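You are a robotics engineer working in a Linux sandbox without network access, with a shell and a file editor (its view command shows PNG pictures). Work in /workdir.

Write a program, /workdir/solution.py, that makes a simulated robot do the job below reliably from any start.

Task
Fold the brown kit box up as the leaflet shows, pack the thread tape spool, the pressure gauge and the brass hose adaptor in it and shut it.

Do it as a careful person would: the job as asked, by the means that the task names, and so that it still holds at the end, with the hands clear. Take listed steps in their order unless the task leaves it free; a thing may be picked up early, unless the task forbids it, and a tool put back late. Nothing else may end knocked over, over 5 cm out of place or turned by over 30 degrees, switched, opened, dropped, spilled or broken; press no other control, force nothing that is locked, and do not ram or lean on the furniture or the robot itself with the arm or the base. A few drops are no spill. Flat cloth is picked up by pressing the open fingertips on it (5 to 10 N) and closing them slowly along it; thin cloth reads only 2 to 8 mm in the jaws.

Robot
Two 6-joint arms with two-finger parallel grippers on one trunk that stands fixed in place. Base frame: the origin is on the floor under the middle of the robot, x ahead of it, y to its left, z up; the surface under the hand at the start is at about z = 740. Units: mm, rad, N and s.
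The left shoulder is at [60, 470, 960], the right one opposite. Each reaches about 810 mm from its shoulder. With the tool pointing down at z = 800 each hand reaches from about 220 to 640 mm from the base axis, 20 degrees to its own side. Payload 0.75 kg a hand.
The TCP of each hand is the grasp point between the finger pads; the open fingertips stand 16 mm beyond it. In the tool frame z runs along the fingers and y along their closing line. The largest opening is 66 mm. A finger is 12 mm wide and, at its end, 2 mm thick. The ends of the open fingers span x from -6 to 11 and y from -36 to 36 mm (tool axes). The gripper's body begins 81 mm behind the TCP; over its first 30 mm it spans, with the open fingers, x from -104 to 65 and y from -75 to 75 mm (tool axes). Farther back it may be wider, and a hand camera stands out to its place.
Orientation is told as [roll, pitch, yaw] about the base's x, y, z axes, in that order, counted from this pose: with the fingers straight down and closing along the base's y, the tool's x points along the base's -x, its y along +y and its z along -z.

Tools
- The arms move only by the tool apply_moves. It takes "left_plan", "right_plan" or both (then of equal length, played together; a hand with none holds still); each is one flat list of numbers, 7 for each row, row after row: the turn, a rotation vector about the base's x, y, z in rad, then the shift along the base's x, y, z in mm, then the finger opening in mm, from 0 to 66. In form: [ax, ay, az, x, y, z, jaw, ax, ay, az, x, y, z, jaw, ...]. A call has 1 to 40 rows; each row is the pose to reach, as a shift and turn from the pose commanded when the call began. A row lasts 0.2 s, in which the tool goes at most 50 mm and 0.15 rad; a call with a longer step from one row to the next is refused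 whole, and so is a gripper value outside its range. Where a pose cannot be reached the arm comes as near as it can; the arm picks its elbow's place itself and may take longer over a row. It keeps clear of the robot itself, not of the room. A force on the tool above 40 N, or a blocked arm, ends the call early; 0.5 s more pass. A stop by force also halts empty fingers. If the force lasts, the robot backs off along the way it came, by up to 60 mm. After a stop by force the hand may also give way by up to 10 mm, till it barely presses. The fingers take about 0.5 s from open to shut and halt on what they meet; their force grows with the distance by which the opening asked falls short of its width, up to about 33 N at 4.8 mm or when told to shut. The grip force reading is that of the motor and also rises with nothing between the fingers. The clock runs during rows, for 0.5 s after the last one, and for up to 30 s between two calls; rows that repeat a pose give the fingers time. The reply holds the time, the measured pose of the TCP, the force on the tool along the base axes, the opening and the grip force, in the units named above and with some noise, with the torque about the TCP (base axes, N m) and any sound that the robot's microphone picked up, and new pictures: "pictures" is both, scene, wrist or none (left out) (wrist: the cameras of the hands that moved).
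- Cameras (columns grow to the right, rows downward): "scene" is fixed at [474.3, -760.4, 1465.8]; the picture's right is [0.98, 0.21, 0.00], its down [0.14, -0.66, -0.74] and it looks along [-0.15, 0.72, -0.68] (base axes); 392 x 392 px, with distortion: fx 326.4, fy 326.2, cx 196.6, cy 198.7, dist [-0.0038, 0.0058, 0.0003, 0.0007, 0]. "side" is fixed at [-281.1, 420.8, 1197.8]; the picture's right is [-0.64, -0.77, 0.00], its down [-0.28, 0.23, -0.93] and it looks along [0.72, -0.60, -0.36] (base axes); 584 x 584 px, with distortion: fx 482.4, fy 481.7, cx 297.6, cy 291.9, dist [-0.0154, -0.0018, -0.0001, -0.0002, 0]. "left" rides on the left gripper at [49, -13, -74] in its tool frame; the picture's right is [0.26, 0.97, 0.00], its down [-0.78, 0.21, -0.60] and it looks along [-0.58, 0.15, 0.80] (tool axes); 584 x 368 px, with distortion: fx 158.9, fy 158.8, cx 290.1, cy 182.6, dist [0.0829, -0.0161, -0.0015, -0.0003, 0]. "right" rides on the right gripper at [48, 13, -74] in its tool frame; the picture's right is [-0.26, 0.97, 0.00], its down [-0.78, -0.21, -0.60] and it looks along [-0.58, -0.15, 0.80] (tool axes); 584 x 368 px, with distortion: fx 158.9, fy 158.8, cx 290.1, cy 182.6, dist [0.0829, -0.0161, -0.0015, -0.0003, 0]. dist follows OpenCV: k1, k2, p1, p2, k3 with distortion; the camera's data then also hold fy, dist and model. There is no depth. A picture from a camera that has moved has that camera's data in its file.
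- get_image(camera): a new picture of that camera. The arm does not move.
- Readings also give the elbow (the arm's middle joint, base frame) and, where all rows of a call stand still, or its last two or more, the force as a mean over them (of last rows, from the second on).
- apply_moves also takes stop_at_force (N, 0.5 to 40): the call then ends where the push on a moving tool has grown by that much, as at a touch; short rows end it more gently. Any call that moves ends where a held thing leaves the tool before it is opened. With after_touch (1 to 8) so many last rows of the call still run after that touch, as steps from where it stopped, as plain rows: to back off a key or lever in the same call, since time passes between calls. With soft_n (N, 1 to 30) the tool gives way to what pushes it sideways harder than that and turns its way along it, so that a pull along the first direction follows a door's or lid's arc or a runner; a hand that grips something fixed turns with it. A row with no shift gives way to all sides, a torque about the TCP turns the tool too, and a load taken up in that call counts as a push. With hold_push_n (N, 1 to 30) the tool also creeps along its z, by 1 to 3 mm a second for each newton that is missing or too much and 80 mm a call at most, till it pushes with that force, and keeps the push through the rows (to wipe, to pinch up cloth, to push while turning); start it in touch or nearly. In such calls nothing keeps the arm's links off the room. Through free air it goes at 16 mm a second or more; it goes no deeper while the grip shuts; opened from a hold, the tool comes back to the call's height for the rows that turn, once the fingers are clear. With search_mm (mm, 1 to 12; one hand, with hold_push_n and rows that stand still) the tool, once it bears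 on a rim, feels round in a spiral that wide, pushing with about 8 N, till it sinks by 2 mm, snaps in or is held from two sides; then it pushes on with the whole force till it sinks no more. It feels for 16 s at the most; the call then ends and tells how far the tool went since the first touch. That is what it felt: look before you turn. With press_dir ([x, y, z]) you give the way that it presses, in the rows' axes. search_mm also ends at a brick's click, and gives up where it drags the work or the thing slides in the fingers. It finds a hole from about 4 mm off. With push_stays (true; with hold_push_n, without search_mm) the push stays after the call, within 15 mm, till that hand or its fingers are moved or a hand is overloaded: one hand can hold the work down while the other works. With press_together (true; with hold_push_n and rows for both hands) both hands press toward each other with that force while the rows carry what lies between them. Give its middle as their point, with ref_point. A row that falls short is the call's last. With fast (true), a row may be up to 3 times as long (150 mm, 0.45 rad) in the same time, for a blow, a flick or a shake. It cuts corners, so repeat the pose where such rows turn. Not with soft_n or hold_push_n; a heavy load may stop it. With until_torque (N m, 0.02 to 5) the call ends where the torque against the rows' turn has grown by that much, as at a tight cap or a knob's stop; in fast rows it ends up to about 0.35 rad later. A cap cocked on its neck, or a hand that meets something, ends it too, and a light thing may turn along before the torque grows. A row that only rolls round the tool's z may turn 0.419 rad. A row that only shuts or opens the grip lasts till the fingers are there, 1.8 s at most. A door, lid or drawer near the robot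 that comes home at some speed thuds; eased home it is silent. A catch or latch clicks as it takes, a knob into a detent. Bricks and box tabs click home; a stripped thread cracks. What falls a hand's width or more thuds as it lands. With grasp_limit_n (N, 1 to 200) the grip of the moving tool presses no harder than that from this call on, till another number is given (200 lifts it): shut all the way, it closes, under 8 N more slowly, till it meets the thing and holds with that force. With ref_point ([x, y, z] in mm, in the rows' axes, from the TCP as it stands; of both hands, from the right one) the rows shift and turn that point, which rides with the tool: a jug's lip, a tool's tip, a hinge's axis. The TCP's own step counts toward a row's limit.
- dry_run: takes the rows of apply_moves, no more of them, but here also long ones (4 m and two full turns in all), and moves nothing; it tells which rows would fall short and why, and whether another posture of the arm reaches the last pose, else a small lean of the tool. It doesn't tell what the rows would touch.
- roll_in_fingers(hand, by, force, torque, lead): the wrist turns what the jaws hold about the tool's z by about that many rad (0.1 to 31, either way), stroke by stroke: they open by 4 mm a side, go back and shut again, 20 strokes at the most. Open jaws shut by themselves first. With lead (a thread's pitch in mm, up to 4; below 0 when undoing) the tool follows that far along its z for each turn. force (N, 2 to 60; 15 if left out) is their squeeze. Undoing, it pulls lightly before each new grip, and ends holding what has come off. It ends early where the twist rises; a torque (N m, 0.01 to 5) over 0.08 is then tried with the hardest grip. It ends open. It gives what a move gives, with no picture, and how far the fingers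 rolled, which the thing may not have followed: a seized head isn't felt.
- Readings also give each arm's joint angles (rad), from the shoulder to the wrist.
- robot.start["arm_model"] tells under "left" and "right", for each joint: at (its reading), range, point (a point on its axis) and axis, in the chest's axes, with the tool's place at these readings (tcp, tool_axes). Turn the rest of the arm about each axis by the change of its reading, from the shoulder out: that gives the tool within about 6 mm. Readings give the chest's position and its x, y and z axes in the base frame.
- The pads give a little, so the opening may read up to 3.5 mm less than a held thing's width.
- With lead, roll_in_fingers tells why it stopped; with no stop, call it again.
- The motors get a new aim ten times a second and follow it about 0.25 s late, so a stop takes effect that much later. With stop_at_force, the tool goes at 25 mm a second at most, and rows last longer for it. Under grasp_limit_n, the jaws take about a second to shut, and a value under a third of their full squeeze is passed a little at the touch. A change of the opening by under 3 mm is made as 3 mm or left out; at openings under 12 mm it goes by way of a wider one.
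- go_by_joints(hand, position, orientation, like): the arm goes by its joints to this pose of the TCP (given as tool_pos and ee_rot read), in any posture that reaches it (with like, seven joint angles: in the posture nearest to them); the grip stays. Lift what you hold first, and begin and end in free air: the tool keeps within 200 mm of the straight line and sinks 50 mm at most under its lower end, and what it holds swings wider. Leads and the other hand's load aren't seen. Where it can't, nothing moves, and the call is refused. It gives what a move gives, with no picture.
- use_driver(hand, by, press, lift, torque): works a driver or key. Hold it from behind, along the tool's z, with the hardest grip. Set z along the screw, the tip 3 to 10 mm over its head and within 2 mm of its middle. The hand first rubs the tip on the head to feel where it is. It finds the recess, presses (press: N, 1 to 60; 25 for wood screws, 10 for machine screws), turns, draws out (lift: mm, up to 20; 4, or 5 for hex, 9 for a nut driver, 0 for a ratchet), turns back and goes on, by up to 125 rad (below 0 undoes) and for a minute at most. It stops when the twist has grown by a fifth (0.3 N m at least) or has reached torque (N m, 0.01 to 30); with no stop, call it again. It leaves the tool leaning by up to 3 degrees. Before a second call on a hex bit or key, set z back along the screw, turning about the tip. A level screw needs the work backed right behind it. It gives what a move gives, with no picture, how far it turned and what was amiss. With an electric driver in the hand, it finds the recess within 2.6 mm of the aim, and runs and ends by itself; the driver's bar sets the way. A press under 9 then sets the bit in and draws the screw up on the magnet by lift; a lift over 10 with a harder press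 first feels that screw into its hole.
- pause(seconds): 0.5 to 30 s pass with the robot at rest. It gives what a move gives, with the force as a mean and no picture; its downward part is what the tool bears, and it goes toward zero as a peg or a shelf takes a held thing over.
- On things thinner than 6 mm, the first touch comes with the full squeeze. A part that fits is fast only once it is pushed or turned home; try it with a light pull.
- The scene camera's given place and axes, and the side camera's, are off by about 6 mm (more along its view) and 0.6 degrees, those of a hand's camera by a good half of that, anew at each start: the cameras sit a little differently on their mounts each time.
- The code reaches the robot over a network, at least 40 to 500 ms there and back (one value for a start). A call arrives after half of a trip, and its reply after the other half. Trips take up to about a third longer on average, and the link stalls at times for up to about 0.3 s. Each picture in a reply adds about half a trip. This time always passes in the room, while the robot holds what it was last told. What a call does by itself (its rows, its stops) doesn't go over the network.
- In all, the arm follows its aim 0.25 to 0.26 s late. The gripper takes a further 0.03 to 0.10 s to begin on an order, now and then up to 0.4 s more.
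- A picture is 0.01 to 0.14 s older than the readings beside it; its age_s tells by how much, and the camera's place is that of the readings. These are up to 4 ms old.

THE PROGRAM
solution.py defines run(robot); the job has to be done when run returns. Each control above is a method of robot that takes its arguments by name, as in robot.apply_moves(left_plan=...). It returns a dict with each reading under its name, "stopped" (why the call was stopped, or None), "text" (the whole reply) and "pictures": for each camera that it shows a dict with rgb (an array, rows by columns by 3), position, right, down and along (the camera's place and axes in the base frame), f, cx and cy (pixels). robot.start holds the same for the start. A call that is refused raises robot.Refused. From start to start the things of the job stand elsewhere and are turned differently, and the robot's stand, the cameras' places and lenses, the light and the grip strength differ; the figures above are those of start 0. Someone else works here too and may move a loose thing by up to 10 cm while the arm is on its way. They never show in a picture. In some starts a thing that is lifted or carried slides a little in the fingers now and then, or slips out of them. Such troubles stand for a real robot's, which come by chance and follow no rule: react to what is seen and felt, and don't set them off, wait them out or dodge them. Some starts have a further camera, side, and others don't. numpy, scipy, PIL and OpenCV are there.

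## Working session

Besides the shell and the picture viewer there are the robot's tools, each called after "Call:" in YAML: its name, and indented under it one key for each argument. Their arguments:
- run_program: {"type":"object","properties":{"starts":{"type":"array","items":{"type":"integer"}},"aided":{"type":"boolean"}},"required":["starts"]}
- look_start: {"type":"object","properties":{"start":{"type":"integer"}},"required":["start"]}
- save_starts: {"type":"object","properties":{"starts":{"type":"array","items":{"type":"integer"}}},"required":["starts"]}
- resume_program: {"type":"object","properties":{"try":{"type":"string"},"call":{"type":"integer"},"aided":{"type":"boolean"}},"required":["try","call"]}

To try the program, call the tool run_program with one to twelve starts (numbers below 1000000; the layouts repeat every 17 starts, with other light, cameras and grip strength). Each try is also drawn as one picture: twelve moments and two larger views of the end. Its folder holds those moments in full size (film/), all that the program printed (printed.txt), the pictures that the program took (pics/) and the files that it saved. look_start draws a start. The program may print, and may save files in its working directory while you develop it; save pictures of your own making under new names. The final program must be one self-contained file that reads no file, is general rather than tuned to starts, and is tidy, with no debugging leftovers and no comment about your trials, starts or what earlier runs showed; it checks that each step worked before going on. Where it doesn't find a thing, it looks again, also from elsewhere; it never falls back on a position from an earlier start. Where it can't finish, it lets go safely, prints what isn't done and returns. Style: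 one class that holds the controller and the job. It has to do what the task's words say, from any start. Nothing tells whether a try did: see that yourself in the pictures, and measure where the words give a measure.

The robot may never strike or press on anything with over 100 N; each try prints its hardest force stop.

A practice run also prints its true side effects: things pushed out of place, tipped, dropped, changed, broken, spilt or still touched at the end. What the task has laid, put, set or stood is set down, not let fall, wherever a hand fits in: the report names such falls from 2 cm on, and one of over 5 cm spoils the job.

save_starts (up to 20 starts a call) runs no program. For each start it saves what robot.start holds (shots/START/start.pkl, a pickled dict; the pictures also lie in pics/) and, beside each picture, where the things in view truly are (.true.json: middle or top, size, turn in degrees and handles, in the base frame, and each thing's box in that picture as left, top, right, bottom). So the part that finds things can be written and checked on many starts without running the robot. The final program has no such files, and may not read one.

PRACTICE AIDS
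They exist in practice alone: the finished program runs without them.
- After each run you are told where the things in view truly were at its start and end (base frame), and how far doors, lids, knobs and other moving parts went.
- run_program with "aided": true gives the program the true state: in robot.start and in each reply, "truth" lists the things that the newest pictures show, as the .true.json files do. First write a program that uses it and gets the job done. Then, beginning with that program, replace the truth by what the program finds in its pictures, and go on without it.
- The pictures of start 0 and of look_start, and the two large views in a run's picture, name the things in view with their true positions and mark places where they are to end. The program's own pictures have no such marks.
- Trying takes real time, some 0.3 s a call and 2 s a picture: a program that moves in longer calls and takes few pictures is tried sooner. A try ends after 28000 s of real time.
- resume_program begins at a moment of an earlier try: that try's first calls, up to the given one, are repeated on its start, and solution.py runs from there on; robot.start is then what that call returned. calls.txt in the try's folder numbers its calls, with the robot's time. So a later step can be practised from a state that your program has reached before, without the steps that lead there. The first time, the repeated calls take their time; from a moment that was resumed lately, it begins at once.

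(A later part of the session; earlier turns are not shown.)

```bash
cd /workdir; cat part_head.py part_motion.py
```

```text
"""Fold the kit box, pack the spool, the gauge and the adaptor in it and shut it.

Lengths are in mm, angles of the card in degrees, everything else in radians.
The box frame lies in the middle of the base: x along its long side, y toward the lid.
"""
import re
from collections import Counter, namedtuple

import cv2
import numpy as np
from scipy.sparse import coo_matrix
from scipy.sparse.csgraph import dijkstra
from scipy.spatial import ConvexHull
from scipy.spatial.transform import Rotation

HANDS = ('left', 'right')
OTHER = {'left': 'right', 'right': 'left'}
X, Y, Z = np.eye(3)
TABLE = 740.0
SLAB = 35.0                                  # the table top's thickness: its edge has the colour of the mat
PLATE = (200.0, 876.0)                       # the robot's own plate reaches to this x and z
PUSH_JAW = 30.0                              # the opening when one pad pushes a panel
LIFT_PUSHES = (14.0, 17.0, 19.0)             # how hard it pushes at a panel's edge to lift it by friction, try by try
BRACE = 0.6                                  # the share of a push that the holding hand takes up
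HALF = 1.4                                   # half the thickness of the card

# The arms: links, limits, joint friction (as lag) and joint stiffness (N mm / rad).
UPPER, FORE, HAND = np.array([59.5, 0, 300.0]), 300.0, 199.7
Q_LOW = np.array([-3.05, -1.81, 0.04, -3.05, 0.15, -3.05])
Q_HIGH = np.array([3.05, 1.22, 3.10, 3.05, 2.19, 3.05])
PLAY = np.array([3.9, 11.8, 8.0, 2.7, 2.6, 5.5]) / 1000
STIFF = np.array([75, 265, 200, 55, 200, 15]) * 1000.0
DOWN = np.diag([-1.0, 1.0, -1.0])            # the tool pointing straight down
TIP = np.array([4.3, 0, 15.7])               # from the TCP to the middle of the fingertips

# The gripper as balls (x, y, z, radius) about TIP; those of a finger move with the jaw.
FINGER_BALLS = np.array([[0, 1, -5, 6], [-1, 4, -16, 9], [-2, 8, -32, 14], [-3, 13, -52, 20], [-4, 17, -76, 25]])
BODY_BALLS = np.array([[-4, -56, -110, 26], [-4, -20, -110, 28], [-4, 20, -110, 28], [-4, 56, -110, 26],
                       [44, -10, -94, 21], [44, 10, -94, 21], [-85, 0, -135, 38], [-45, 0, -140, 32],
                       [-4, 0, -150, 36], [-4, 0, -185, 38], [-4, 0, -218, 46]])
# Corners of one finger about TIP, y from its pad: at its end and 30 mm up.
FINGER_END = np.array([[4.9, 0, 0.4], [4.9, 2, 0.4], [-4.9, 2, -0.4], [-4.9, 0, -0.4]])
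FINGER_UP = np.array([[10.7, 0, -30], [10.7, 14.5, -30], [-15.6, 14.5, -30], [-15.6, 0, -30]])


def mirrored(half):
    return half + [(-x, y) for x, y in half[::-1]]


# The blank: name -> parent, a point of the crease, the way the panel lies from it, outline.
PANELS = {
    'base': (None, (0, 0), (0, 1), mirrored([(81.5, -66.6), (81.5, 66.6)])),
    'front': ('base', (0, -66.6), (0, -1), mirrored([(81.5, -117.5), (81.5, -66.6)])),
    'top': ('front', (0, -117.5), (0, -1), mirrored([(79.5, -124.4), (79.5, -117.5)])),
    'inner': ('top', (0, -124.4), (0, -1), mirrored([(77, -171.9), (79.3, -124.4)])),
    'back': ('base', (0, 66.6), (0, 1), mirrored([(80.3, 66.6), (80.3, 117.7)])),
    'lid': ('back', (0, 117.7), (0, 1), mirrored([(77.5, 117.7), (77.5, 240.6)])),
    'flap': ('lid', (0, 240.6), (0, 1), mirrored([(72.3, 240.6), (60.5, 282.6)])),
}
for end, sign in (('+', 1), ('-', -1)):
    for name, parent, crease, way, corners in (
            ('side', 'base', (81.5, 0), (1, 0), [(81.5, -63.3), (132.9, -63.3), (132.9, 63.3), (81.5, 63.3)]),
            ('front ear', 'side' + end, (0, -63.3), (0, -1),
             [(83.1, -121.4), (121, -121.4), (130.9, -101.4), (130.9, -63.3), (83.1, -63.3)]),
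            ('back ear', 'side' + end, (0, 63.3), (0, 1),
             [(83.1, 63.3), (130.9, 63.3), (130.9, 101.4), (121, 121.4), (83.1, 121.4)]),
            ('wing', 'lid', (77.3, 0), (1, 0),
             [(77.3, 122.5), (94.7, 130.8), (109.8, 150.7), (120.1, 171.2), (120.1, 216.8), (77.3, 233.5)])):
        PANELS[name + end] = (parent, (sign * crease[0], crease[1]), (sign * way[0], way[1]),
                              [(sign * x, y) for x, y in corners][::sign])
NAMES = list(PANELS)
HINGES = NAMES[1:]
LID = ('lid', 'flap', 'wing+', 'wing-')

# The panels that are raised by their edge and pressed over: where they are lifted and where pushed on,
# the spots (x, y, dislike) at which the other hand may hold the card down, the angle to press them to,
# the crease's force at the edge, the extra force at the end and the seconds that it is kept up,
# and the angle that they spring back to and the least that will do.
Overfold = namedtuple('Overfold', 'edge further spots most crease pry dwell rest least')
OVERFOLDS = {'flap': Overfold((0, 282.6), (0, 282.6), [(x, y, ((y - 195) / 30) ** 2 + (x / 15) ** 2)
                                                       for x in (-20, 0, 20) for y in (150, 170, 190)], 108, 4.8, 0, 0, 57, 45)}
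for end, sign in (('+', 1), ('-', -1)):
    OVERFOLDS['side' + end] = Overfold((sign * 132.9, 25), (sign * 132.9, -20), [
        (-sign * x, y, ((y - 30) / 45) ** 2) for x in (20, 40, 58) for y in (15, 40, 55, 80)], 155, 3.8, 8, 8, 93, 87.5)
    OVERFOLDS['wing' + end] = Overfold((sign * 120.1, 190), (sign * 120.1, 200), [
        (-sign * x, y, ((y - 180) / 40) ** 2 + (x / 60) ** 2) for x in (10, 25, 40) for y in (140, 160, 180, 205, 225)], 158, 3.6, 0, 8, 96, 89)
EAR_SPOTS = [(x, y, .3 * (abs(y) > 60)) for x in (-40, 0, 40) for y in (-150, -95, -30, 30, 95, 150, 200)]
BASE_SPOTS = [(x, y, (x / 60) ** 2 + ((y - 20) / 50) ** 2) for x in (-30, 0, 30) for y in (-5, 20, 45)]
FRONT_SPOTS = [(x, y, (x / 40) ** 2 + ((y - 5) / 22) ** 2) for x in (-25, 0, 25) for y in (5, 16, 27)]

# How the front wall's and the lid's creases may be found to stand after a try, first as they should.
FRONT_STATES = [{'front': front, 'top': top, 'inner': inner} for top, inner, fronts in (
    (80, 99, [89]), (58, 45, (42, 50, 58)), (45, 12, (42, 50)), (18, 0, range(8, 60, 8)), (0, 0, range(0, 50, 8))) for front in fronts]
LID_STATES = ((88, 94), (88, 81), (88, 70), (88, 56), (88, 42), (54, 54), (51, 42), (50, 28), (50, 12), (36, 3), (24, 1), (13, 1))

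MAT = np.array([85.0, 125.0, 100.0])         # the colour of the table's mat, to which pictures are balanced
# The leaflet's board: half its width, its height, and how far it leans back from its foot.
LEAFLET = (210.0, 265.0, 135.0)
# The parts: radius, height, width in the jaws, their colour from above and the radii at which it shows.
PARTS = {
    'adaptor': (20.0, 22.0, 36.0, 'brass', (14,)),
    'spool': (27.0, 18.0, 54.0, 'red', (23.5,)),
    'gauge': (21.5, 21.0, 43.0, 'white', (6, 14)),
}
# Where they go in the box (x, y, the stem's yaw), and along which yaw the jaws close there.
BERTHS = {'adaptor': ((8, 30, 0), 0), 'spool': ((-38, -3, 0), np.pi / 2), 'gauge': ((42, -10, np.pi), np.pi / 2)}
STEM = 37.0                                  # how far the gauge's stem reaches from the middle of its dial

# What is estimated from the pictures: the errors of arms and cameras, and the box.
SLOT, SPREAD = {}, []
for key, spread in (
        *[(hand, [.02, .015, .02, .05, .04, .045] + [2] * 3 + [1.5] * 3 + [.005] * 3) for hand in HANDS],
        *[(hand + ' here', [1.1] * 3 + [.005] * 3) for hand in HANDS],
        *[(camera, [6] * 3 + [.011] * 3) for camera in ('scene', 'side')],
        ('box', [20, 20, .1]), ('folds', [.01] * len(HINGES))):
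    SLOT[key] = slice(len(SPREAD), len(SPREAD) + len(spread))
    SPREAD += spread
SPREAD = np.array(SPREAD, float)


def turn(vector):
    return Rotation.from_rotvec(vector).as_matrix()


def turn_of(matrix):
    return Rotation.from_matrix(matrix).as_rotvec()


def about(axis, angle):
    """Rotation matrices about the y (1) or z (2) axis, for any array of angles."""
    angle = np.asarray(angle, float)
    a, b = (axis + 1) % 3, (axis + 2) % 3
    out = np.zeros(angle.shape + (3, 3))
    out[..., axis, axis] = 1
    out[..., a, a] = out[..., b, b] = np.cos(angle)
    out[..., b, a] = np.sin(angle)
    out[..., a, b] = -np.sin(angle)
    return out


def unit(v):
    return v / (np.linalg.norm(v, axis=-1, keepdims=True) + 1e-12)


def apply(matrix, v):
    return (matrix @ np.asarray(v, float)[..., None])[..., 0]


def wrap(angle):
    return (angle + np.pi) % (2 * np.pi) - np.pi


def leaning(toward, tilt, roll=0):
    """The tool tilted so that it points down and toward an azimuth, rolled first (degrees)."""
    a = np.radians(toward)
    return turn(np.radians(tilt) * np.array([np.sin(a), -np.cos(a), 0])) @ about(2, np.radians(roll)) @ DOWN


def project(view, points):
    """Pixels of points in a view; points behind the lens land far outside the picture."""
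    p = (points - view['eye']) @ view['axes']
    depth = np.maximum(p[..., 2], 1e-3)
    x, y = p[..., 0] / depth, p[..., 1] / depth
    k1, k2, p1, p2, _ = view['dist']
    r2 = np.minimum(x * x + y * y, 6)
    gain = 1 + k1 * r2 + k2 * r2 * r2
    u = (x * gain + 2 * p1 * x * y + p2 * (r2 + 2 * x * x)) * view['f'] + view['cx']
    v = (y * gain + p1 * (r2 + 2 * y * y) + 2 * p2 * x * y) * view['fy'] + view['cy']
    return np.where(((p[..., 2] < 1) | (r2 > 5))[..., None], -1e3, np.stack([u, v], -1))


def sample(image, pixels):
    pixels = np.asarray(pixels, np.float32)
    return cv2.remap(image, pixels[..., 0], pixels[..., 1], cv2.INTER_LINEAR)


def colours(image):
    """Which pixels of a balanced picture show which stuff."""
    r, g, b = np.moveaxis(image, -1, 0)
    warm, yellow = (r - g) / (r + g + 8), (g - b) / (g + b + 8)
    return {'mat': (warm < -.08) & (yellow > .02) & (g > 28),
            'card': (warm > .02) & (yellow > .07) & (abs(yellow - warm - .02) < .1) & (r > 42),
            'brass': (warm > -.025) & (yellow - warm > np.where(g > 205, .07, .13)) & (yellow > .06) & (r > 60),
            'red': (warm - yellow > .14) & (r > 80),
            'white': (b > 135) & (abs(warm) < .06) & (yellow < .06)}


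def grid(*ticks):
    """All combinations of the values in some lists, one to a row."""
    return np.stack(np.meshgrid(*ticks, indexing='ij'), -1).reshape(-1, len(ticks)).astype(float)


def ring(radius, height, count=12):
    return about(2, np.arange(count) * 2 * np.pi / count) @ [radius, 0, height]


def evenly(corners, count):
    """Points at even steps along the lines through some corners."""
    along = np.cumsum(np.linalg.norm(np.diff(corners, axis=0, prepend=corners[:1]), axis=1))
    return np.stack([np.interp(np.linspace(0, along[-1], count), along, column) for column in corners.T], 1)


def placed(points, places):
    """Points of a thing as they lie in the room when it stands on the table at places (x, y, yaw)."""
    places = np.asarray(places, float)
    return points @ np.swapaxes(about(2, places[..., 2]), -1, -2) + (places * [1, 1, 0] + TABLE * Z)[..., None, :]


def best_place(score, middle, span, step, rounds=3):
    """Search a grid of places (x, y, yaw) for the highest score, then finer ones around it."""
    span, step = np.array(span, float), np.array(step, float)
    for _ in range(rounds):
        places = middle + grid(*[np.arange(-round(a / b), round(a / b) + 1) * b for a, b in zip(span, step)])
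        scores = np.concatenate([score(some) for some in np.array_split(places, len(places) // 2000 + 1)])
        middle, span, step = places[scores.argmax()], np.minimum(span, step * 4 / 3), step / 3
    return middle, scores.max()


def peak(values, index):
    """The offset from an index to the top of the parabola through its neighbours, row by row."""
    rows = np.arange(len(index))
    a, b, c = (values[rows, index + k] for k in (-1, 0, 1))
    return np.clip((a - c) / np.minimum(2 * (a - 2 * b + c), -1e-6), -1, 1)


# The ways to hold the tool that the planner picks from, in the box frame: (toward, tilt, roll).
STANCES = np.array([(toward, tilt, roll) for tilt in (0, 10, 20, 30, 40, 50)
                    for toward in (range(0, 360, 30) if tilt else [0]) for roll in range(0, 360, 30)], float)
STANCE_AXES = np.array([leaning(*stance) for stance in STANCES])

# The ways in which a hand might do a step: for each, the tool's axes and the fingertips at some
# poses, and how much it is disliked. Touching says that the fingers are meant to meet the card;
# push is the force that the hand exerts at the first pose; at so many last poses it works alone;
# the panels that it takes along are not in its way; and stages are folds that the card goes through.
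Track = namedtuple('Track', 'axes tips jaw dislike touching push alone takes stages', defaults=[np.zeros(3), 0, (), ()])


def track(axes, tips, jaw, dislike, touching=True):
    tips = np.broadcast_to(tips, (len(axes),) + np.shape(tips)[-2:])
    axes = np.broadcast_to(axes if axes.ndim == 4 else axes[:, None], tips.shape + (3,))
    return Track(axes, tips, jaw, dislike + np.zeros(len(axes)), touching)


def carried(ways, start, goal):
    """A track as it goes along with a thing from one place (x, y, yaw) to another, or to many."""
    goal = np.asarray(goal)[..., None, None, :]
    swing = about(2, goal[..., 2] - start[2])
    return ways._replace(axes=swing @ ways.axes, tips=apply(swing, ways.tips - start * [1, 1, 0]) + goal * [1, 1, 0],
                         push=swing[..., 0, 0, :, :] @ ways.push)


def in_company(ways):
    """A track without the poses at which the other hand has left."""
    count = ways.tips.shape[-2] - ways.alone
    return ways._replace(axes=ways.axes[..., :count, :, :], tips=ways.tips[..., :count, :], alone=0)


def hand_balls(axes, tip, jaw):
    """The centres and radii of balls that fill a gripper, the fingers first, for any array of poses."""
    finger = FINGER_BALLS + np.array([0, jaw / 2, 0, 0])
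    own = np.r_[finger, finger * [1, -1, 1, 1], BODY_BALLS]
    return tip[..., None, :] + own[:, :3] @ np.swapaxes(axes, -1, -2), own[:, 3]


def likeness(q, postures):
    """How much like some postures an arm stands, for any array of joint angles."""
    return sum((np.exp(-np.linalg.norm((q - other) * [2, 2, 2, 1.5, 1.5, .7], axis=-1)) for other in postures), np.zeros(q.shape[:-1]))


def balls_at(points, radius):
    points = np.reshape(points, (-1, 3))
    return np.c_[points, np.full(len(points), radius)]


class KitBoxJob:
    """The controller of both arms, what they see, and the job."""

    def __init__(self, robot):
        self.robot = robot
        self.reading = dict(robot.start)
        self.fixed = [c for c in ('scene', 'side') if c in robot.start['pictures']]
        chest = np.array(robot.start['chest position'])
        self.shoulder = {h: chest + robot.start['arm_model'][h]['point'][1] for h in HANDS}
        self.state, self.doubt = np.zeros(len(SPREAD)), np.diag(SPREAD ** 2)
        self.state[SLOT['box']] = 420, 100, 0
        self.mount, self.looked_from, self.balance = {}, {}, {}
        self.aim = {h: self.joints(h) for h in HANDS}
        self.command = {h: (DOWN, self.read_pose(h)[1]) for h in HANDS}
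        self.jaw = {h: float(np.clip(self.reading[h + '_opening'], 0, 66)) for h in HANDS}
        self.load = {h: np.zeros(3) for h in HANDS}
        self.drift = {h: np.zeros(6) for h in HANDS}
        self.lag = {h: np.r_[0, 0, -9, np.zeros(3), 0, -.005, -.004, 0, 0, 0, -.015, 0, PLAY] for h in HANDS}
        self.lag_doubt = {h: np.diag(np.r_[[3.0] * 3, [.002] * 3, [.008] * 6, .015, .015, PLAY * .25] ** 2)
                          for h in HANDS}
        self.obstacles, self.clutter, self.edges = np.zeros((0, 3)), np.zeros((0, 3)), np.array([[0, 0, -1e3]])
        self.parts, self.packed, self.stuck, self.packers = {}, {}, set(), []
        self.holder, self.carrier, self.heard, self.arm_gap = None, None, '', 6
        self.tries, self.done, self.mishaps = Counter(), [], {h: [] for h in HANDS}

    # ---- the arms -------------------------------------------------------------------------

    def arm_pose(self, hand, q):
        """Tool axes, TCP, elbow and wrist at joint angles q, as the robot reckons them."""
        waist = about(2, q[..., 0])
        elbow = self.shoulder[hand] + waist @ about(1, q[..., 1]) @ UPPER
        forearm = waist @ about(1, q[..., 1] + q[..., 2])
        wrist = elbow + forearm[..., 2] * FORE
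        axes = forearm @ about(2, q[..., 3]) @ about(1, q[..., 4]) @ about(2, q[..., 5])
        return axes, wrist + axes[..., 2] * HAND, elbow, wrist

    def arm_joints(self, hand, axes, tcp):
        """The inverse of arm_pose, elbow up; a pose too far away puts the elbow past its limit."""
        w = tcp - axes[..., 2] * HAND - self.shoulder[hand]
        far, upper, bend = np.linalg.norm(w, axis=-1), np.linalg.norm(UPPER), np.arctan2(UPPER[0], UPPER[2])
        q0 = np.arctan2(w[..., 1], w[..., 0])
        inner = np.arccos(np.clip((far ** 2 - upper ** 2 - FORE ** 2) / (2 * upper * FORE), -1, 1))
        q1 = (np.arctan2(np.hypot(w[..., 0], w[..., 1]), w[..., 2]) - bend
              - np.arctan2(FORE * np.sin(inner), upper + FORE * np.cos(inner)))
        q2 = inner + bend - np.maximum(far - upper - FORE + 1, 0)
        m = np.swapaxes(about(2, q0) @ about(1, q1 + q2), -1, -2) @ axes
        return np.stack([q0, q1, q2, np.arctan2(m[..., 1, 2], m[..., 0, 2]), np.arccos(np.clip(m[..., 2, 2], -1, 1)),
                         np.arctan2(m[..., 2, 1], -m[..., 2, 0])], -1)

    def jacobian(self, hand, q):
        axes, tcp, elbow, wrist = self.arm_pose(hand, q)
        waist = about(2, q[..., 0])
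        forearm = waist @ about(1, q[..., 1] + q[..., 2])
        spin = np.stack([waist[..., 2], waist[..., 1], waist[..., 1], forearm[..., 2],
                         (forearm @ about(2, q[..., 3]))[..., 1], axes[..., 2]], -2)
        levers = np.stack([tcp - self.shoulder[hand]] * 2 + [tcp - elbow] + [tcp - wrist] * 3, -2)
        return np.swapaxes(np.concatenate([np.cross(spin, levers), spin], -1), -1, -2)

    def read_pose(self, hand):
        axes = Rotation.from_euler('xyz', self.reading[hand + '_ee_rot']).as_matrix() @ DOWN
        return axes, np.array(self.reading[hand + '_tool_pos'], float)

    def joints(self, hand):
        return self.arm_joints(hand, *self.read_pose(hand))

    def pose(self, hand, q=None, state=None):
        """Where the hand truly is (tool axes, fingertips) when its joints read q."""
        state = self.state if state is None else state
        error, here = state[SLOT[hand]], state[SLOT[hand + ' here']]
        axes, tcp = self.arm_pose(hand, (self.joints(hand) if q is None else q) + error[:6])[:2]
        return axes @ turn(error[12:] + here[3:]), tcp + axes @ (TIP + error[9:12]) + error[6:9] + here[:3]

    def shortfall(self, hand):
        """How far the fingertips are from where they are meant to be."""
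        return self.pose(hand)[1] - self.pose(hand, self.aim[hand])[1]

    def joints_for(self, hand, axes, tip):
        """The inverse of pose."""
        error, here = self.state[SLOT[hand]], self.state[SLOT[hand + ' here']]
        axes = axes @ turn(error[12:] + here[3:]).T
        return self.arm_joints(hand, axes, tip - axes @ (TIP + error[9:12]) - error[6:9] - here[:3]) - error[:6]

    def lag_terms(self, hand, q, drift):
        """How the command has to lead the tool, per coefficient: offset, sag and friction."""
        J = self.jacobian(hand, q)
        _, _, elbow, wrist = self.arm_pose(hand, q)
        lever = [np.hypot(*(wrist - self.shoulder[hand])[:2]) / 500, np.hypot(*(wrist - elbow)[:2]) / 300]
        return np.hstack([np.eye(6), J, J[:, 1:3] * lever, J * drift]), J

    def rows_along(self, hand, stops, step=25.0):
        """Rows (joints, jaw, force) on straight lines through stops: (axes, tip, jaw, force), None to keep."""
        now = (*self.pose(hand, self.aim[hand]), self.jaw[hand], self.load[hand])
        rows = []
        for stop in stops:
            to = tuple(a if b is None else b for a, b in zip(now, (*stop, None, None, None, None)))
            swing = turn_of(to[0] @ now[0].T)
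            count = max(1, np.linalg.norm(to[1] - now[1]) / step, np.linalg.norm(swing) / min(.11, step / 90),
                        np.linalg.norm(to[3] - now[3]) / 3)
            for t in np.linspace(0, 1, int(np.ceil(count)) + 1)[1:]:
                tip, jaw, force = (a + (b - a) * t for a, b in zip(now[1:], to[1:]))
                rows.append((self.joints_for(hand, turn(swing * t) @ now[0], tip), jaw, force))
            now = to
        return rows

    def commands(self, hand, rows):
        """The poses to command so that a hand follows some rows, each with the state that it leaves."""
        last, drift, (axes, tcp), plan = self.aim[hand], self.drift[hand], self.command[hand], []
        for q, jaw, force in rows:
            if (q < Q_LOW).any() or (q > Q_HIGH).any():
                raise RuntimeError(f'the {hand} arm cannot reach a pose')
            drift, last = np.clip(drift + (q - last) / .002, -1, 1), q
            terms, J = self.lag_terms(hand, q, drift)
            lead = terms @ self.lag[hand] + J @ (J[:3].T @ force / STIFF)
            want = self.arm_pose(hand, q)
            swing, shift = turn_of(turn(lead[3:]) @ want[0] @ axes.T), want[1] + lead[:3] - tcp
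            axes = turn(swing * min(1, .148 / (np.linalg.norm(swing) + 1e-9))) @ axes
            tcp = tcp + shift * min(1, 49 / (np.linalg.norm(shift) + 1e-9))
            plan.append((axes, tcp, jaw, q, drift, force))
        return plan

    def play(self, rows, rest=1, free=True, carrying=False, pictures=None, **options):
        """Run rows for one hand or both; free says that they end touching nothing.

        Card that slips from between the fingers stops the robot too; then the rest of the rows is run.
        """
        count = max(len(own) for own in rows.values()) + rest
        rows = {hand: own + own[-1:] * (count - len(own)) for hand, own in rows.items()}
        plans = {hand: self.commands(hand, own) for hand, own in rows.items()}
        for first in range(0, count, 40):
            call = dict(options, pictures=pictures) if pictures and first + 40 >= count else dict(options)
            for hand, plan in plans.items():
                axes0, tcp0 = self.command[hand]
                call[hand + '_plan'] = [float(v) for axes, tcp, jaw, *_ in plan[first:first + 40]
                                        for v in (*turn_of(axes @ axes0.T), *(tcp - tcp0), np.clip(jaw, 0, 66))]
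            reply = self.take_in(self.robot.apply_moves(**call))
            trouble = reply['stopped'] or ''.join(re.findall(r'out of reach.*', reply['text']))
            row = re.search(r'row (\d+)', trouble)
            done = min(count, first + (int(row[1]) - 1 if row else 40))
            for hand, plan in plans.items():
                if done:
                    axes, tcp, self.jaw[hand], self.aim[hand], self.drift[hand], self.load[hand] = plan[done - 1]
                    self.command[hand] = (axes, tcp)
                if trouble:
                    self.lose_track(hand, bool(reply['stopped']))
            if 'left the tool' in trouble and not carrying:
                return self.play({hand: own[min(done, count - 1):] for hand, own in rows.items()}, 1, free, False, pictures, **options)
            if trouble:
                self.arm_gap += 8 * ('other arm' in trouble)
                for hand in rows:
                    self.mishaps[hand] += [rows[hand][-1][0]] * (hand in trouble or len(rows) == 1) * ('left the tool' not in trouble)
                raise RuntimeError(f'a move ended early ({trouble})')
        for hand in plans:
            if free and hand != self.holder:
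                self.learn_lag(hand)

    def take_in(self, reply):
        self.reading.update(reply)
        self.heard += ''.join(line for line in reply['text'].splitlines() if line.startswith('heard'))
        return reply

    def lose_track(self, hand, backed_off):
        """After a call that ended early the command is known only roughly; a stop makes the hand rest where it is."""
        if backed_off:
            self.aim[hand], self.command[hand] = self.joints(hand), self.read_pose(hand)
            self.drift[hand], self.load[hand] = np.zeros(6), np.zeros(3)
            self.lag[hand][:6] -= self.lag_terms(hand, self.aim[hand], self.drift[hand])[0] @ self.lag[hand]
        self.lag_doubt[hand][:6, :6] += np.diag([8.0] * 3 + [.02] * 3) ** 2

    def learn_lag(self, hand):
        terms, J = self.lag_terms(hand, self.aim[hand], self.drift[hand])
        miss = J @ (self.aim[hand] - self.joints(hand))
        doubt = self.lag_doubt[hand]
        doubt[:6, :6] += np.diag([.4] * 3 + [.0005] * 3) ** 2
        expected = terms @ doubt @ terms.T + np.diag([.9] * 3 + [.004] * 3) ** 2
        surprise = miss @ np.linalg.solve(expected, miss)
        gain = doubt @ terms.T @ np.linalg.inv(expected * max(1, surprise / 25))
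        self.lag[hand] += gain @ miss
        doubt -= gain @ terms @ doubt

    def move(self, hand, stops, step=25.0, **how):
        """Move one hand; a hand that holds the box down leans against the push."""
        rows = {hand: self.rows_along(hand, stops, step)}
        other = OTHER[hand]
        if other == self.holder and not how.get('free', True):
            rows[other] = [(self.aim[other], self.jaw[other], np.r_[-BRACE * force[:2], self.load[other][2]])
                           for _, _, force in rows[hand]]
        self.play(rows, **how)

    def wait(self, seconds):
        self.take_in(self.robot.pause(seconds=seconds))
```

```bash
cd /workdir; cat part_vision.py
```

```text
    # ---- the box as a model ---------------------------------------------------------------

    def box(self, state=None):
        """Axes and origin of the box frame."""
        x, y, yaw = (self.state if state is None else state)[SLOT['box']]
        return about(2, yaw), np.array([x, y, TABLE + HALF])

    def place(self):
        return self.state[SLOT['box']].copy()

    def folds(self, state=None):
        return dict(zip(HINGES, (self.state if state is None else state)[SLOT['folds']]))

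    def expect(self, name, angle, spread):
        """Set what a crease is believed to stand at."""
        i = SLOT['folds'].start + HINGES.index(name)
        self.state[i] = angle
        self.doubt[i, :] = self.doubt[:, i] = 0
        self.doubt[i, i] = spread ** 2

    def assume(self, folds, spread):
        for name, angle in folds.items():
            self.expect(name, angle, spread)

    def loosen(self, shift, swing):
        """The box has been touched and may have slid."""
        self.doubt[SLOT['box'], SLOT['box']] += np.diag([shift, shift, swing]) ** 2

    def frames(self, folds=None, state=None):
        """For each panel: how its flat coordinates map to the room, and its crease (point, axis)."""
        folds = {**self.folds(state), **(folds or {})}
        out = {'base': (*self.box(state), np.zeros(3), np.zeros(3))}
        for name in HINGES:
            parent, point, way, _ = PANELS[name]
            axes, origin = out[parent][:2]
            point, axis = np.array([*point, 0.0]), np.array([way[1], -way[0], 0.0])
            fold = turn(axis * np.radians(folds[name]))
            out[name] = (axes @ fold, origin + axes @ (point - fold @ point), origin + axes @ point, axes @ axis)
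        return out

    @staticmethod
    def rim(frames, pitch=3.5):
        """Points along the panels' outlines, with outward and face normals and the panel's number."""
        points, outward, faces, owner = [], [], [], []
        for i, name in enumerate(NAMES):
            axes, origin = frames[name][:2]
            corners = np.array([(*c, 0) for c in PANELS[name][3]], float)
            for a, b in zip(corners, np.roll(corners, -1, 0)):
                length = np.linalg.norm(b - a)
                count = max(1, int((length - 3) / pitch))
                along = 2 + (length - 4) * (np.arange(count) + .5) / count
                points.append((a + along[:, None] * (b - a) / length) @ axes.T + origin)
                outward.append(np.tile(axes @ np.cross(b - a, Z) / length, (count, 1)))
                faces.append(np.tile(axes[:, 2], (count, 1)))
                owner.append(np.full(count, i))
        return tuple(np.concatenate(v) for v in (points, outward, faces, owner))

    @staticmethod
    def hits(frames, eye, points):
        """Per panel, at what share of the way from the eye to each point the ray meets it."""
        out = np.full((len(NAMES), len(points)), np.inf)
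        for i, name in enumerate(NAMES):
            axes, origin = frames[name][:2]
            start, ray = (eye - origin) @ axes, (points - eye) @ axes
            share = -start[2] / np.where(abs(ray[:, 2]) < 1e-9, 1e-9, ray[:, 2])
            spot = start[:2] + ray[:, :2] * share[:, None]
            corners = np.array(PANELS[name][3], float)
            normals = (np.roll(corners, -1, 0) - corners)[:, ::-1] * [1, -1]
            inside = (spot @ normals.T < (corners * normals).sum(1)).all(1) & (share > 0)
            out[i, inside] = share[inside]
        return out

    # ---- seeing ---------------------------------------------------------------------------

    def shot(self, camera, reply=None):
        """A picture, with the joints that it was taken at."""
        reply = reply or self.robot.get_image(camera=camera)
        picture = dict(reply['pictures'][camera], camera=camera)
        red, green, blue = np.moveaxis(picture['rgb'].astype(np.float32), -1, 0)
        mat = (green > red * 1.2) & (green > blue) & (green > 50)
        if mat.mean() > (.3 if camera in self.balance else .01):
            self.balance[camera] = MAT / np.median(picture['rgb'][mat], 0)
        picture['image'] = (picture['rgb'] * self.balance.get(camera, 1.0)).astype(np.float32)
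        u, _, v = np.linalg.svd(np.array([picture['right'], picture['down'], picture['along']]).T)
        picture['axes'], picture['eye'] = u @ v, np.array(picture['position'], float)
        picture['q'] = {h: self.joints(h) for h in HANDS}
        picture['jaws'] = {h: self.reading[h + '_opening'] for h in HANDS}
        return picture

    def view(self, shot, state=None):
        """The shot with its camera's place as now estimated."""
        state, camera = self.state if state is None else state, shot['camera']
        if camera in HANDS:
            axes, tip = self.pose(camera, shot['q'][camera], state)
            return dict(shot, axes=axes @ self.mount[camera][0], eye=tip + axes @ self.mount[camera][1])
        error = state[SLOT[camera]]
        return dict(shot, axes=turn(error[3:]) @ shot['axes'], eye=shot['eye'] + error[:3])

    def calibrate_mounts(self):
        """Find where each hand camera sits from the outline of its own fingers."""
        shots = {h: [self.shot(h, self.robot.start)] for h in HANDS}
        for jaw in (40, 15):
            self.play({h: [(self.aim[h], jaw, self.load[h])] for h in HANDS}, rest=3, free=False, pictures='wrist')
            for hand in HANDS:
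                shots[hand].append(self.shot(hand, self.reading))
        for hand in HANDS:
            axes, tcp = self.read_pose(hand)
            told = axes.T @ shots[hand][-1]['axes'], (shots[hand][-1]['eye'] - tcp) @ axes - TIP
            self.mount[hand] = self.fit_mount(shots[hand], *told)

    def fit_mount(self, shots, axes, eye):
        def moved(shot, x):
            return dict(shot, axes=turn(x[:3]) @ axes, eye=eye + x[3:])

        def misses(x):
            return np.concatenate([((project(moved(s, x), p) - m) * n).sum(1) for s, p, m, n in found])

        x, steps = np.zeros(6), np.diag([1e-4] * 3 + [1e-2] * 3)
        prior = np.diag([.004] * 3 + [3.5] * 3) ** 2
        for reach in (22, 14, 8, 4, 2):
            found = [(s, *self.finger_edges(moved(s, x), reach)) for s in shots]
            for _ in range(4):
                miss = misses(x)
                J = np.array([(misses(x + step) - miss) / step.sum() for step in steps]).T
                sigma = max(.4, reach / 5)
                weight = 1 / (sigma ** 2 + miss ** 2) / 3
                x = x - np.linalg.solve(J.T @ (J * weight[:, None]) + np.linalg.inv(prior),
                                        J.T @ (weight * miss) + np.linalg.solve(prior, x))
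        return turn(x[:3]) @ axes, eye + x[3:]

    @staticmethod
    def finger_edges(view, reach):
        a, b, a_up, b_up = np.array([[9.2, .5, 16.2], [-.6, .1, 15.2], [15, 14.5, -14], [-11.3, 3, -14]]) - TIP
        lines = [(p, q, t) for p, q, ts in ((a, b, np.linspace(.2, .8, 6)), (a, a_up, np.linspace(.08, 1, 14)),
                                            (b, b_up, np.linspace(.08, 1, 14))) for t in ts]
        pad, flip = Y * view['jaws'][view['camera']] / 2, np.array([1, -1, 1])
        points, along, middle = (np.r_[v, v * flip] for v in (
            np.array([p + (q - p) * t + pad for p, q, t in lines]), np.array([unit(q - p) for p, q, _ in lines]),
            np.tile((a + b + a_up + b_up) / 4 + pad, (len(lines), 1))))
        pixels = project(view, points)
        normal = unit((project(view, points + along) - pixels)[:, ::-1] * [-1, 1])
        normal *= np.sign(((pixels - project(view, middle)) * normal).sum(1))[:, None]
        offsets = np.arange(-reach - 1.5, reach + 1.51, .5)
        grey = sample(view['rgb'].mean(2).astype(np.float32), pixels[:, None] + normal[:, None] * offsets[:, None])
        slope = (grey[:, 4:] - grey[:, :-4])[:, 1:-1]
        score = slope * (grey[:, :-6] < 65)
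        best = np.clip(score.argmax(1), 1, score.shape[1] - 2)
        good = score[np.arange(len(best)), best] > 20
        found = pixels + normal * (offsets[3:-3][best] + peak(slope, best) / 2)[:, None]
        return points[good], found[good], normal[good]

    def outline(self, view, frames, pitch=3.5):
        """The model's edges that a view shows: points, the way out across them, their panel, and if no card lies behind."""
        points, outward, faces, owner = self.rim(frames, pitch)
        sight = view['eye'] - points
        points = points + faces * (np.sign((sight * faces).sum(1)) * HALF * ((sight * outward).sum(1) < 0))[:, None]
        along = np.cross(outward, faces)
        across = unit(np.cross(along, sight))
        across *= np.sign((across * outward).sum(1))[:, None]
        beyond = np.min([self.hits(frames, view['eye'], points + across * d) for d in (2.5, 5)], 0)
        clear = np.array([abs((points - frames[name][1]) @ frames[name][0][:, 2]) > 6 for name in NAMES])
        keep = (np.isinf(beyond) | (beyond > 1) & clear).all(0)
        pixels = project(view, points)
        normal = unit((project(view, points + along) - pixels)[:, ::-1] * [-1, 1])
        normal *= np.sign(((project(view, points + across) - pixels) * normal).sum(1))[:, None]
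        return tuple(v[keep] for v in (points, across, pixels, normal, owner, np.isinf(beyond).all(0)))

    def card_edges(self, view, frames, reach):
        """Model points on the box's silhouette and where the picture shows card meeting the mat near them."""
        points, _, pixels, normal, owner, free = self.outline(view, frames)
        offsets = np.arange(-reach - 3, reach + 3.01, .5)
        strip = sample(view['image'], pixels[:, None] + normal[:, None] * offsets[:, None])
        stuff, signal = colours(strip), strip[..., 0] - .6 * strip[..., 1]
        slope = signal[:, 4:-8] - signal[:, 8:-4]
        score = slope * (stuff['card'][:, :-12] & stuff['mat'][:, 12:])
        best = np.clip(score.argmax(1), 1, score.shape[1] - 2)
        good = free & (score[np.arange(len(best)), best] > 10)
        found = pixels + normal * (offsets[6:-6][best] + peak(slope, best) / 2)[:, None]
        return points[good], found[good], normal[good], owner[good]

    def evidence(self, shots, folds=None, names=NAMES, width=3.0):
        """How many points along some panels' edges the shots bear out, and how many they contradict."""
        frames, votes = self.frames(folds), []
        for view in map(self.view, shots):
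            _, _, pixels, normal, owner, free = self.outline(view, frames, 5)
            own = np.isin(owner, [NAMES.index(name) for name in names])
            for offset in (width * .6, width):
                sides = sample(view['image'], pixels[:, None] + normal[:, None] * [[-offset], [offset]])
                card, mat = (colours(sides)[k].T for k in ('card', 'mat'))
                contrast = abs(np.diff(np.log(sides.sum(2) + 20))[:, 0])
                votes.append(np.select([mat[0], ~card[0], mat[1], ~card[1], free],
                                       [-1, 0, 1, 0, -1], np.clip(contrast * 6 - .5, -.5, 1)) * own / 2)
        votes = np.concatenate(votes)
        return votes[votes > 0].sum(), -votes[votes < 0].sum()

    def edge_equations(self, shot, state, frames, reach):
        """The misses of the model's edges in a shot (pixels) and how they change with the state."""
        view = self.view(shot, state)
        points, found, normal, owner = self.card_edges(view, frames, reach)
        pixels = project(view, points)
        pull = np.stack([((project(view, points + e * .01) - pixels) * normal).sum(1) * 100 for e in (X, Y, Z)], 1)
        J = np.zeros((len(points), len(state)))
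        for key in (shot['camera'], shot['camera'] + ' here'):
            for i in range(len(state))[SLOT.get(key, slice(0))]:
                nudged = self.view(shot, state + np.eye(len(state))[i] * 1e-4)
                swing, shift = turn_of(nudged['axes'] @ view['axes'].T), nudged['eye'] - view['eye']
                J[:, i] = -(pull * (shift + np.cross(swing, points - view['eye']))).sum(1) * 1e4
        J[:, SLOT['box']] = np.c_[pull[:, :2], np.cross(points - frames['base'][1], pull)[:, 2]]
        for i, name in enumerate(NAMES):
            own = owner == i
            while name != 'base':
                point, axis = frames[name][2:]
                J[own, SLOT['folds'].start + HINGES.index(name)] = np.radians(
                    np.cross(points[own] - point, pull[own]) @ axis)
                name = PANELS[name][0]
        return ((pixels - found) * normal).sum(1), J

    def fit(self, shots, reaches=(14, 8, 4, 2.5, 2)):
        """Update the whole estimate from shots of one moment; gives the number of edge points that agree."""
        for shot in shots:
            hand = shot['camera']
            if hand in HANDS:
                q, here = shot['q'][hand], SLOT[hand + ' here']
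                keep = np.exp(-np.linalg.norm((q - self.looked_from.get(hand, q)) * [2, 2, 2, 1, 1, 1]) / 1.2)
                self.state[here] *= keep
                self.doubt[here, :] *= keep
                self.doubt[:, here] *= keep
                self.doubt[here, here] += np.diag(SPREAD[here] ** 2 * (1.02 - keep ** 2))
                self.looked_from[hand] = q
        prior, state = np.linalg.inv(self.doubt), self.state.copy()
        for reach in reaches:
            frames = self.frames(state=state)
            miss, J = (np.concatenate(v) for v in zip(*[
                self.edge_equations(s, state, frames, reach if s['camera'] in HANDS else max(2, reach / 2.5))
                for s in shots]))
            change = np.zeros(len(state))
            for _ in range(5):
                weight = 1 / (max(.4, reach / 5) ** 2 + (miss + J @ change) ** 2) / 6
                total = J.T @ (J * weight[:, None]) + prior
                change = -np.linalg.solve(total, J.T @ (weight * miss) + prior @ (state - self.state))
            state += change
        agree = int((abs(miss + J @ change) < 1).sum())
        if agree >= 30:
            self.state, self.doubt = state, np.linalg.inv(total)
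        return agree

    def measure(self, shots, name, angles, along=()):
        """Take a crease to stand at the angle that the edges of its panel, and of some along with it, bear out best.

        Gives False, and changes nothing, where the shots leave the angle open.
        """
        def score(angle):
            return np.subtract(*self.evidence(shots, {name: angle}, (name, *along)))

        scores = np.array([score(a) - abs(a - self.folds()[name]) / 30 for a in angles])
        best = angles[scores.argmax()]
        margin = scores.max() - scores[abs(angles - best) > 13].max(initial=0)
        self.note('measure', name, best, scores.max(), margin, self.true_folds().get(name))
        if margin < 2.5:
            return False
        near = best + np.arange(-6, 6.1)
        weights = np.exp([score(a) - scores.max() for a in near])
        self.expect(name, near @ weights / weights.sum(), 2)
        self.fit(shots, (3, 2))
        return True

    @staticmethod
    def layer(view, plus, minus=None):
        """A picture that is 1 on one stuff, -1 on another and 0 elsewhere."""
        stuff = colours(view['image'])
        return cv2.blur(stuff[plus].astype(np.float32) - stuff.get(minus, 0), (2, 2) if view['camera'] in HANDS else (1, 1))

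    def covers(self, shot, states):
        """For each of some states of the creases, by how many pixels the card outweighs the mat within the box's silhouette."""
        view, out = self.view(shot), []
        stuff = colours(view['image'])
        for folds in states:
            points, _, _, owner = self.rim(self.frames(folds), 8)
            pixels, mask = project(view, points), np.zeros(stuff['mat'].shape, np.uint8)
            for i in set(owner[pixels[:, 0] > -999]):
                cv2.fillPoly(mask, [(pixels[(owner == i) & (pixels[:, 0] > -999)] * 8).astype(np.int32)], 1, shift=3)
            out.append(int(stuff['card'][mask > 0].sum()) - int(stuff['mat'][mask > 0].sum()))
        return np.array(out)

    def likeliest(self, shot, states, scores):
        """Add to the scores of some states of the creases what a shot says, and assume the best; gives the new scores."""
        for _ in range(2):
            state, doubt = self.state.copy(), self.doubt.copy()
            self.fit([shot], (10, 5, 2.5))
            total = scores + self.covers(shot, states)
            self.state, self.doubt = state, doubt
            self.assume(states[total.argmax()], 4)
        return total - total[0]

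    def find_box(self, shots, middle, span, step):
        """Search for the box, folded as it is believed to be, by its silhouette; gives its place and how well that agrees."""
        axes, origin = self.box()
        shapes = []
        for view in map(self.view, shots):
            points, across, _, _, _, free = self.outline(view, self.frames(), 16)
            sight = points - view['eye']
            level = unit(across - sight * across[:, 2:] / sight[:, 2:])
            sides = [(points + level * d - origin)[free] @ axes + HALF * Z for d in (-step[0] / 2, step[0] / 2)]
            shapes.append((view, self.layer(view, 'card', 'mat'), *sides))

        def score(places):
            return sum(sign * sample(layer, project(view, placed(points, places))).mean(1) / 2
                       for view, layer, *sides in shapes for sign, points in zip((1, -1), sides))

        return best_place(score, middle, span, step)

    def believe(self, place):
        """Take the box to be at about a place."""
        self.state[SLOT['box']] = place
        self.doubt[SLOT['box'], :] = self.doubt[:, SLOT['box']] = 0
        self.loosen(8, .05)

    def calibrate(self, shots, place):
        """Estimate the errors of cameras and arms afresh on the blank, taken to lie at about a place.

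        Gives how many of its edge points the hands' shots deny for each that they bear out.
        """
        self.state, self.doubt, self.looked_from = np.zeros(len(SPREAD)), np.diag(SPREAD ** 2), {}
        self.believe(place)
        self.fit([shot for shot in shots if shot['camera'] in self.fixed][-len(self.fixed):])
        votes = np.array([1.0, 0])
        for shot in shots:
            if shot['camera'] in HANDS:
                self.fit([shot], (30, 18, 10, 5, 2.5, 2))
                votes += self.evidence([shot])
        self.note('tour', votes, self.place())
        return votes[1] / votes[0]

    def find_leaflet(self, shots):
        """Put the leaflet's board among the obstacles."""
        def board(across, up):
            spots = grid(across, up)
            return np.c_[spots[:, 0] * LEAFLET[0], spots[:, 1] * LEAFLET[2], spots[:, 1] * LEAFLET[1]]

        face = board(np.linspace(-.94, .94, 10), (.04, .3, .6, .9))
        around = np.r_[board((-1.1, 1.1), (.1, .3, .6, .9)), board(np.linspace(-.9, .9, 10), [0]) - 16 * Y]
        views = [(view, self.layer(view, 'white', 'mat')) for view in map(self.view, shots)]

        def score(places):
            return sum(sign * sample(layer, project(view, placed(points, places))).mean(1)
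                       for view, layer in views for sign, points in ((1, face), (-.7, around)))

        place, agreement = best_place(score, [600, 100, -1.2], (250, 400, 1.1), (20, 25, .1))
        if agreement > .4:
            self.obstacles = placed(board(np.linspace(-1, 1, 22), np.linspace(0, 1, 14)), place)

    def find_table(self, shots):
        """The table's edges, as the hull of the patch of mat and card that the box lies on, and the big things on it."""
        xs, ys = np.arange(100, 850, 5.0), np.arange(-650, 750, 5.0)
        cells = grid(xs, ys, [TABLE]).reshape(len(xs), len(ys), 3)
        seen = np.any([np.all([sample(self.layer(view, 'mat'), project(view, cells - depth * Z)) > .6 for depth in (0, SLAB)], 0)
                       for view in map(self.view, shots)], 0)
        seen = cv2.morphologyEx(seen.astype(np.uint8), cv2.MORPH_OPEN, np.ones((3, 3), np.uint8))
        rim = self.rim(self.frames())[0][:, :2]
        linked = cv2.dilate(seen, np.ones((5, 5), np.uint8))
        cv2.fillConvexPoly(linked, ((rim[ConvexHull(rim).vertices] - cells[0, 0, :2]) / 5)[:, ::-1].astype(np.int32), 1)
        labels = cv2.connectedComponents(linked)[1]
        own = labels == labels[tuple(((self.box()[1] - cells[0, 0])[:2] / 5).astype(int))]
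        self.edges = ConvexHull(np.r_[cells[own & (seen > 0), :2], rim]).equations
        hidden = (cv2.morphologyEx(1 - linked, cv2.MORPH_OPEN, np.ones((11, 11), np.uint8)) > 0) & (self.inside_table(cells) > 0)
        self.clutter = cells[::4, ::4][hidden[::4, ::4]]

    def inside_table(self, points):
        """How far inside the table's edges some points lie."""
        return -(points[..., :2] @ self.edges[:, :2].T + self.edges[:, 2]).max(-1)

    def find_part(self, name, shots, middle, span, step):
        """The place (x, y, yaw) near a middle where the shots show a part best, and how well they do (about 0 to 1)."""
        radius, height, _, colour, rings = PARTS[name]
        tests = []
        for view in map(self.view, shots):
            ground = self.layer(view, 'mat') + self.layer(view, 'card')
            sight = unit(np.r_[middle[:2], TABLE] - view['eye'])
            side, around = unit(np.cross(sight, Z)), ring(1, 0, 16)[:, :2]
            way, flat = around @ [side, np.cross(side, sight)], around @ [side, np.cross(Z, side)]
            edge = flat * radius + Z * height * (flat @ sight > 0)[:, None]
            gap = max(1.5, 1.3 * np.linalg.norm(np.r_[middle[:2], TABLE] - view['eye']) / view['f'])
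            tests += [(view, ground, edge + way * gap, .3), (view, ground, edge - way * gap, -.3)]
            tests += [(view, self.layer(view, colour), ring(r, height), .7 / len(rings)) for r in rings]
            if name == 'gauge':
                tests += [(view, self.layer(view, 'red') + self.layer(view, 'white'), ring(radius + 3, height), -.6)]
            if name == 'adaptor':
                tests += [(view, self.layer(view, 'white'), ring(radius + 3, height), -1.5)]

        def score(places):
            return (sum(weight * sample(layer, project(view, placed(points, places))).mean(1) for view, layer, points, weight in tests)
                    - (self.inside_table(places) < 0) * 9)

        place, agreement = best_place(score, np.r_[middle[:2], 0], (*span, 0), (step, step, 1))
        if name == 'gauge':
            stem, yaws = grid((26, 30, 34), (-2, 2), [height / 2]), np.arange(72) * np.pi / 36
            brass = sum(sample(self.layer(view, 'brass'), project(view, placed(stem, grid(place[:1], place[1:2], yaws)))).sum(1)
                        for view in map(self.view, shots))
            place[2] = np.angle((brass ** 2) @ np.exp(1j * yaws)) if brass.max() > 2 else np.nan
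        return place, agreement
```

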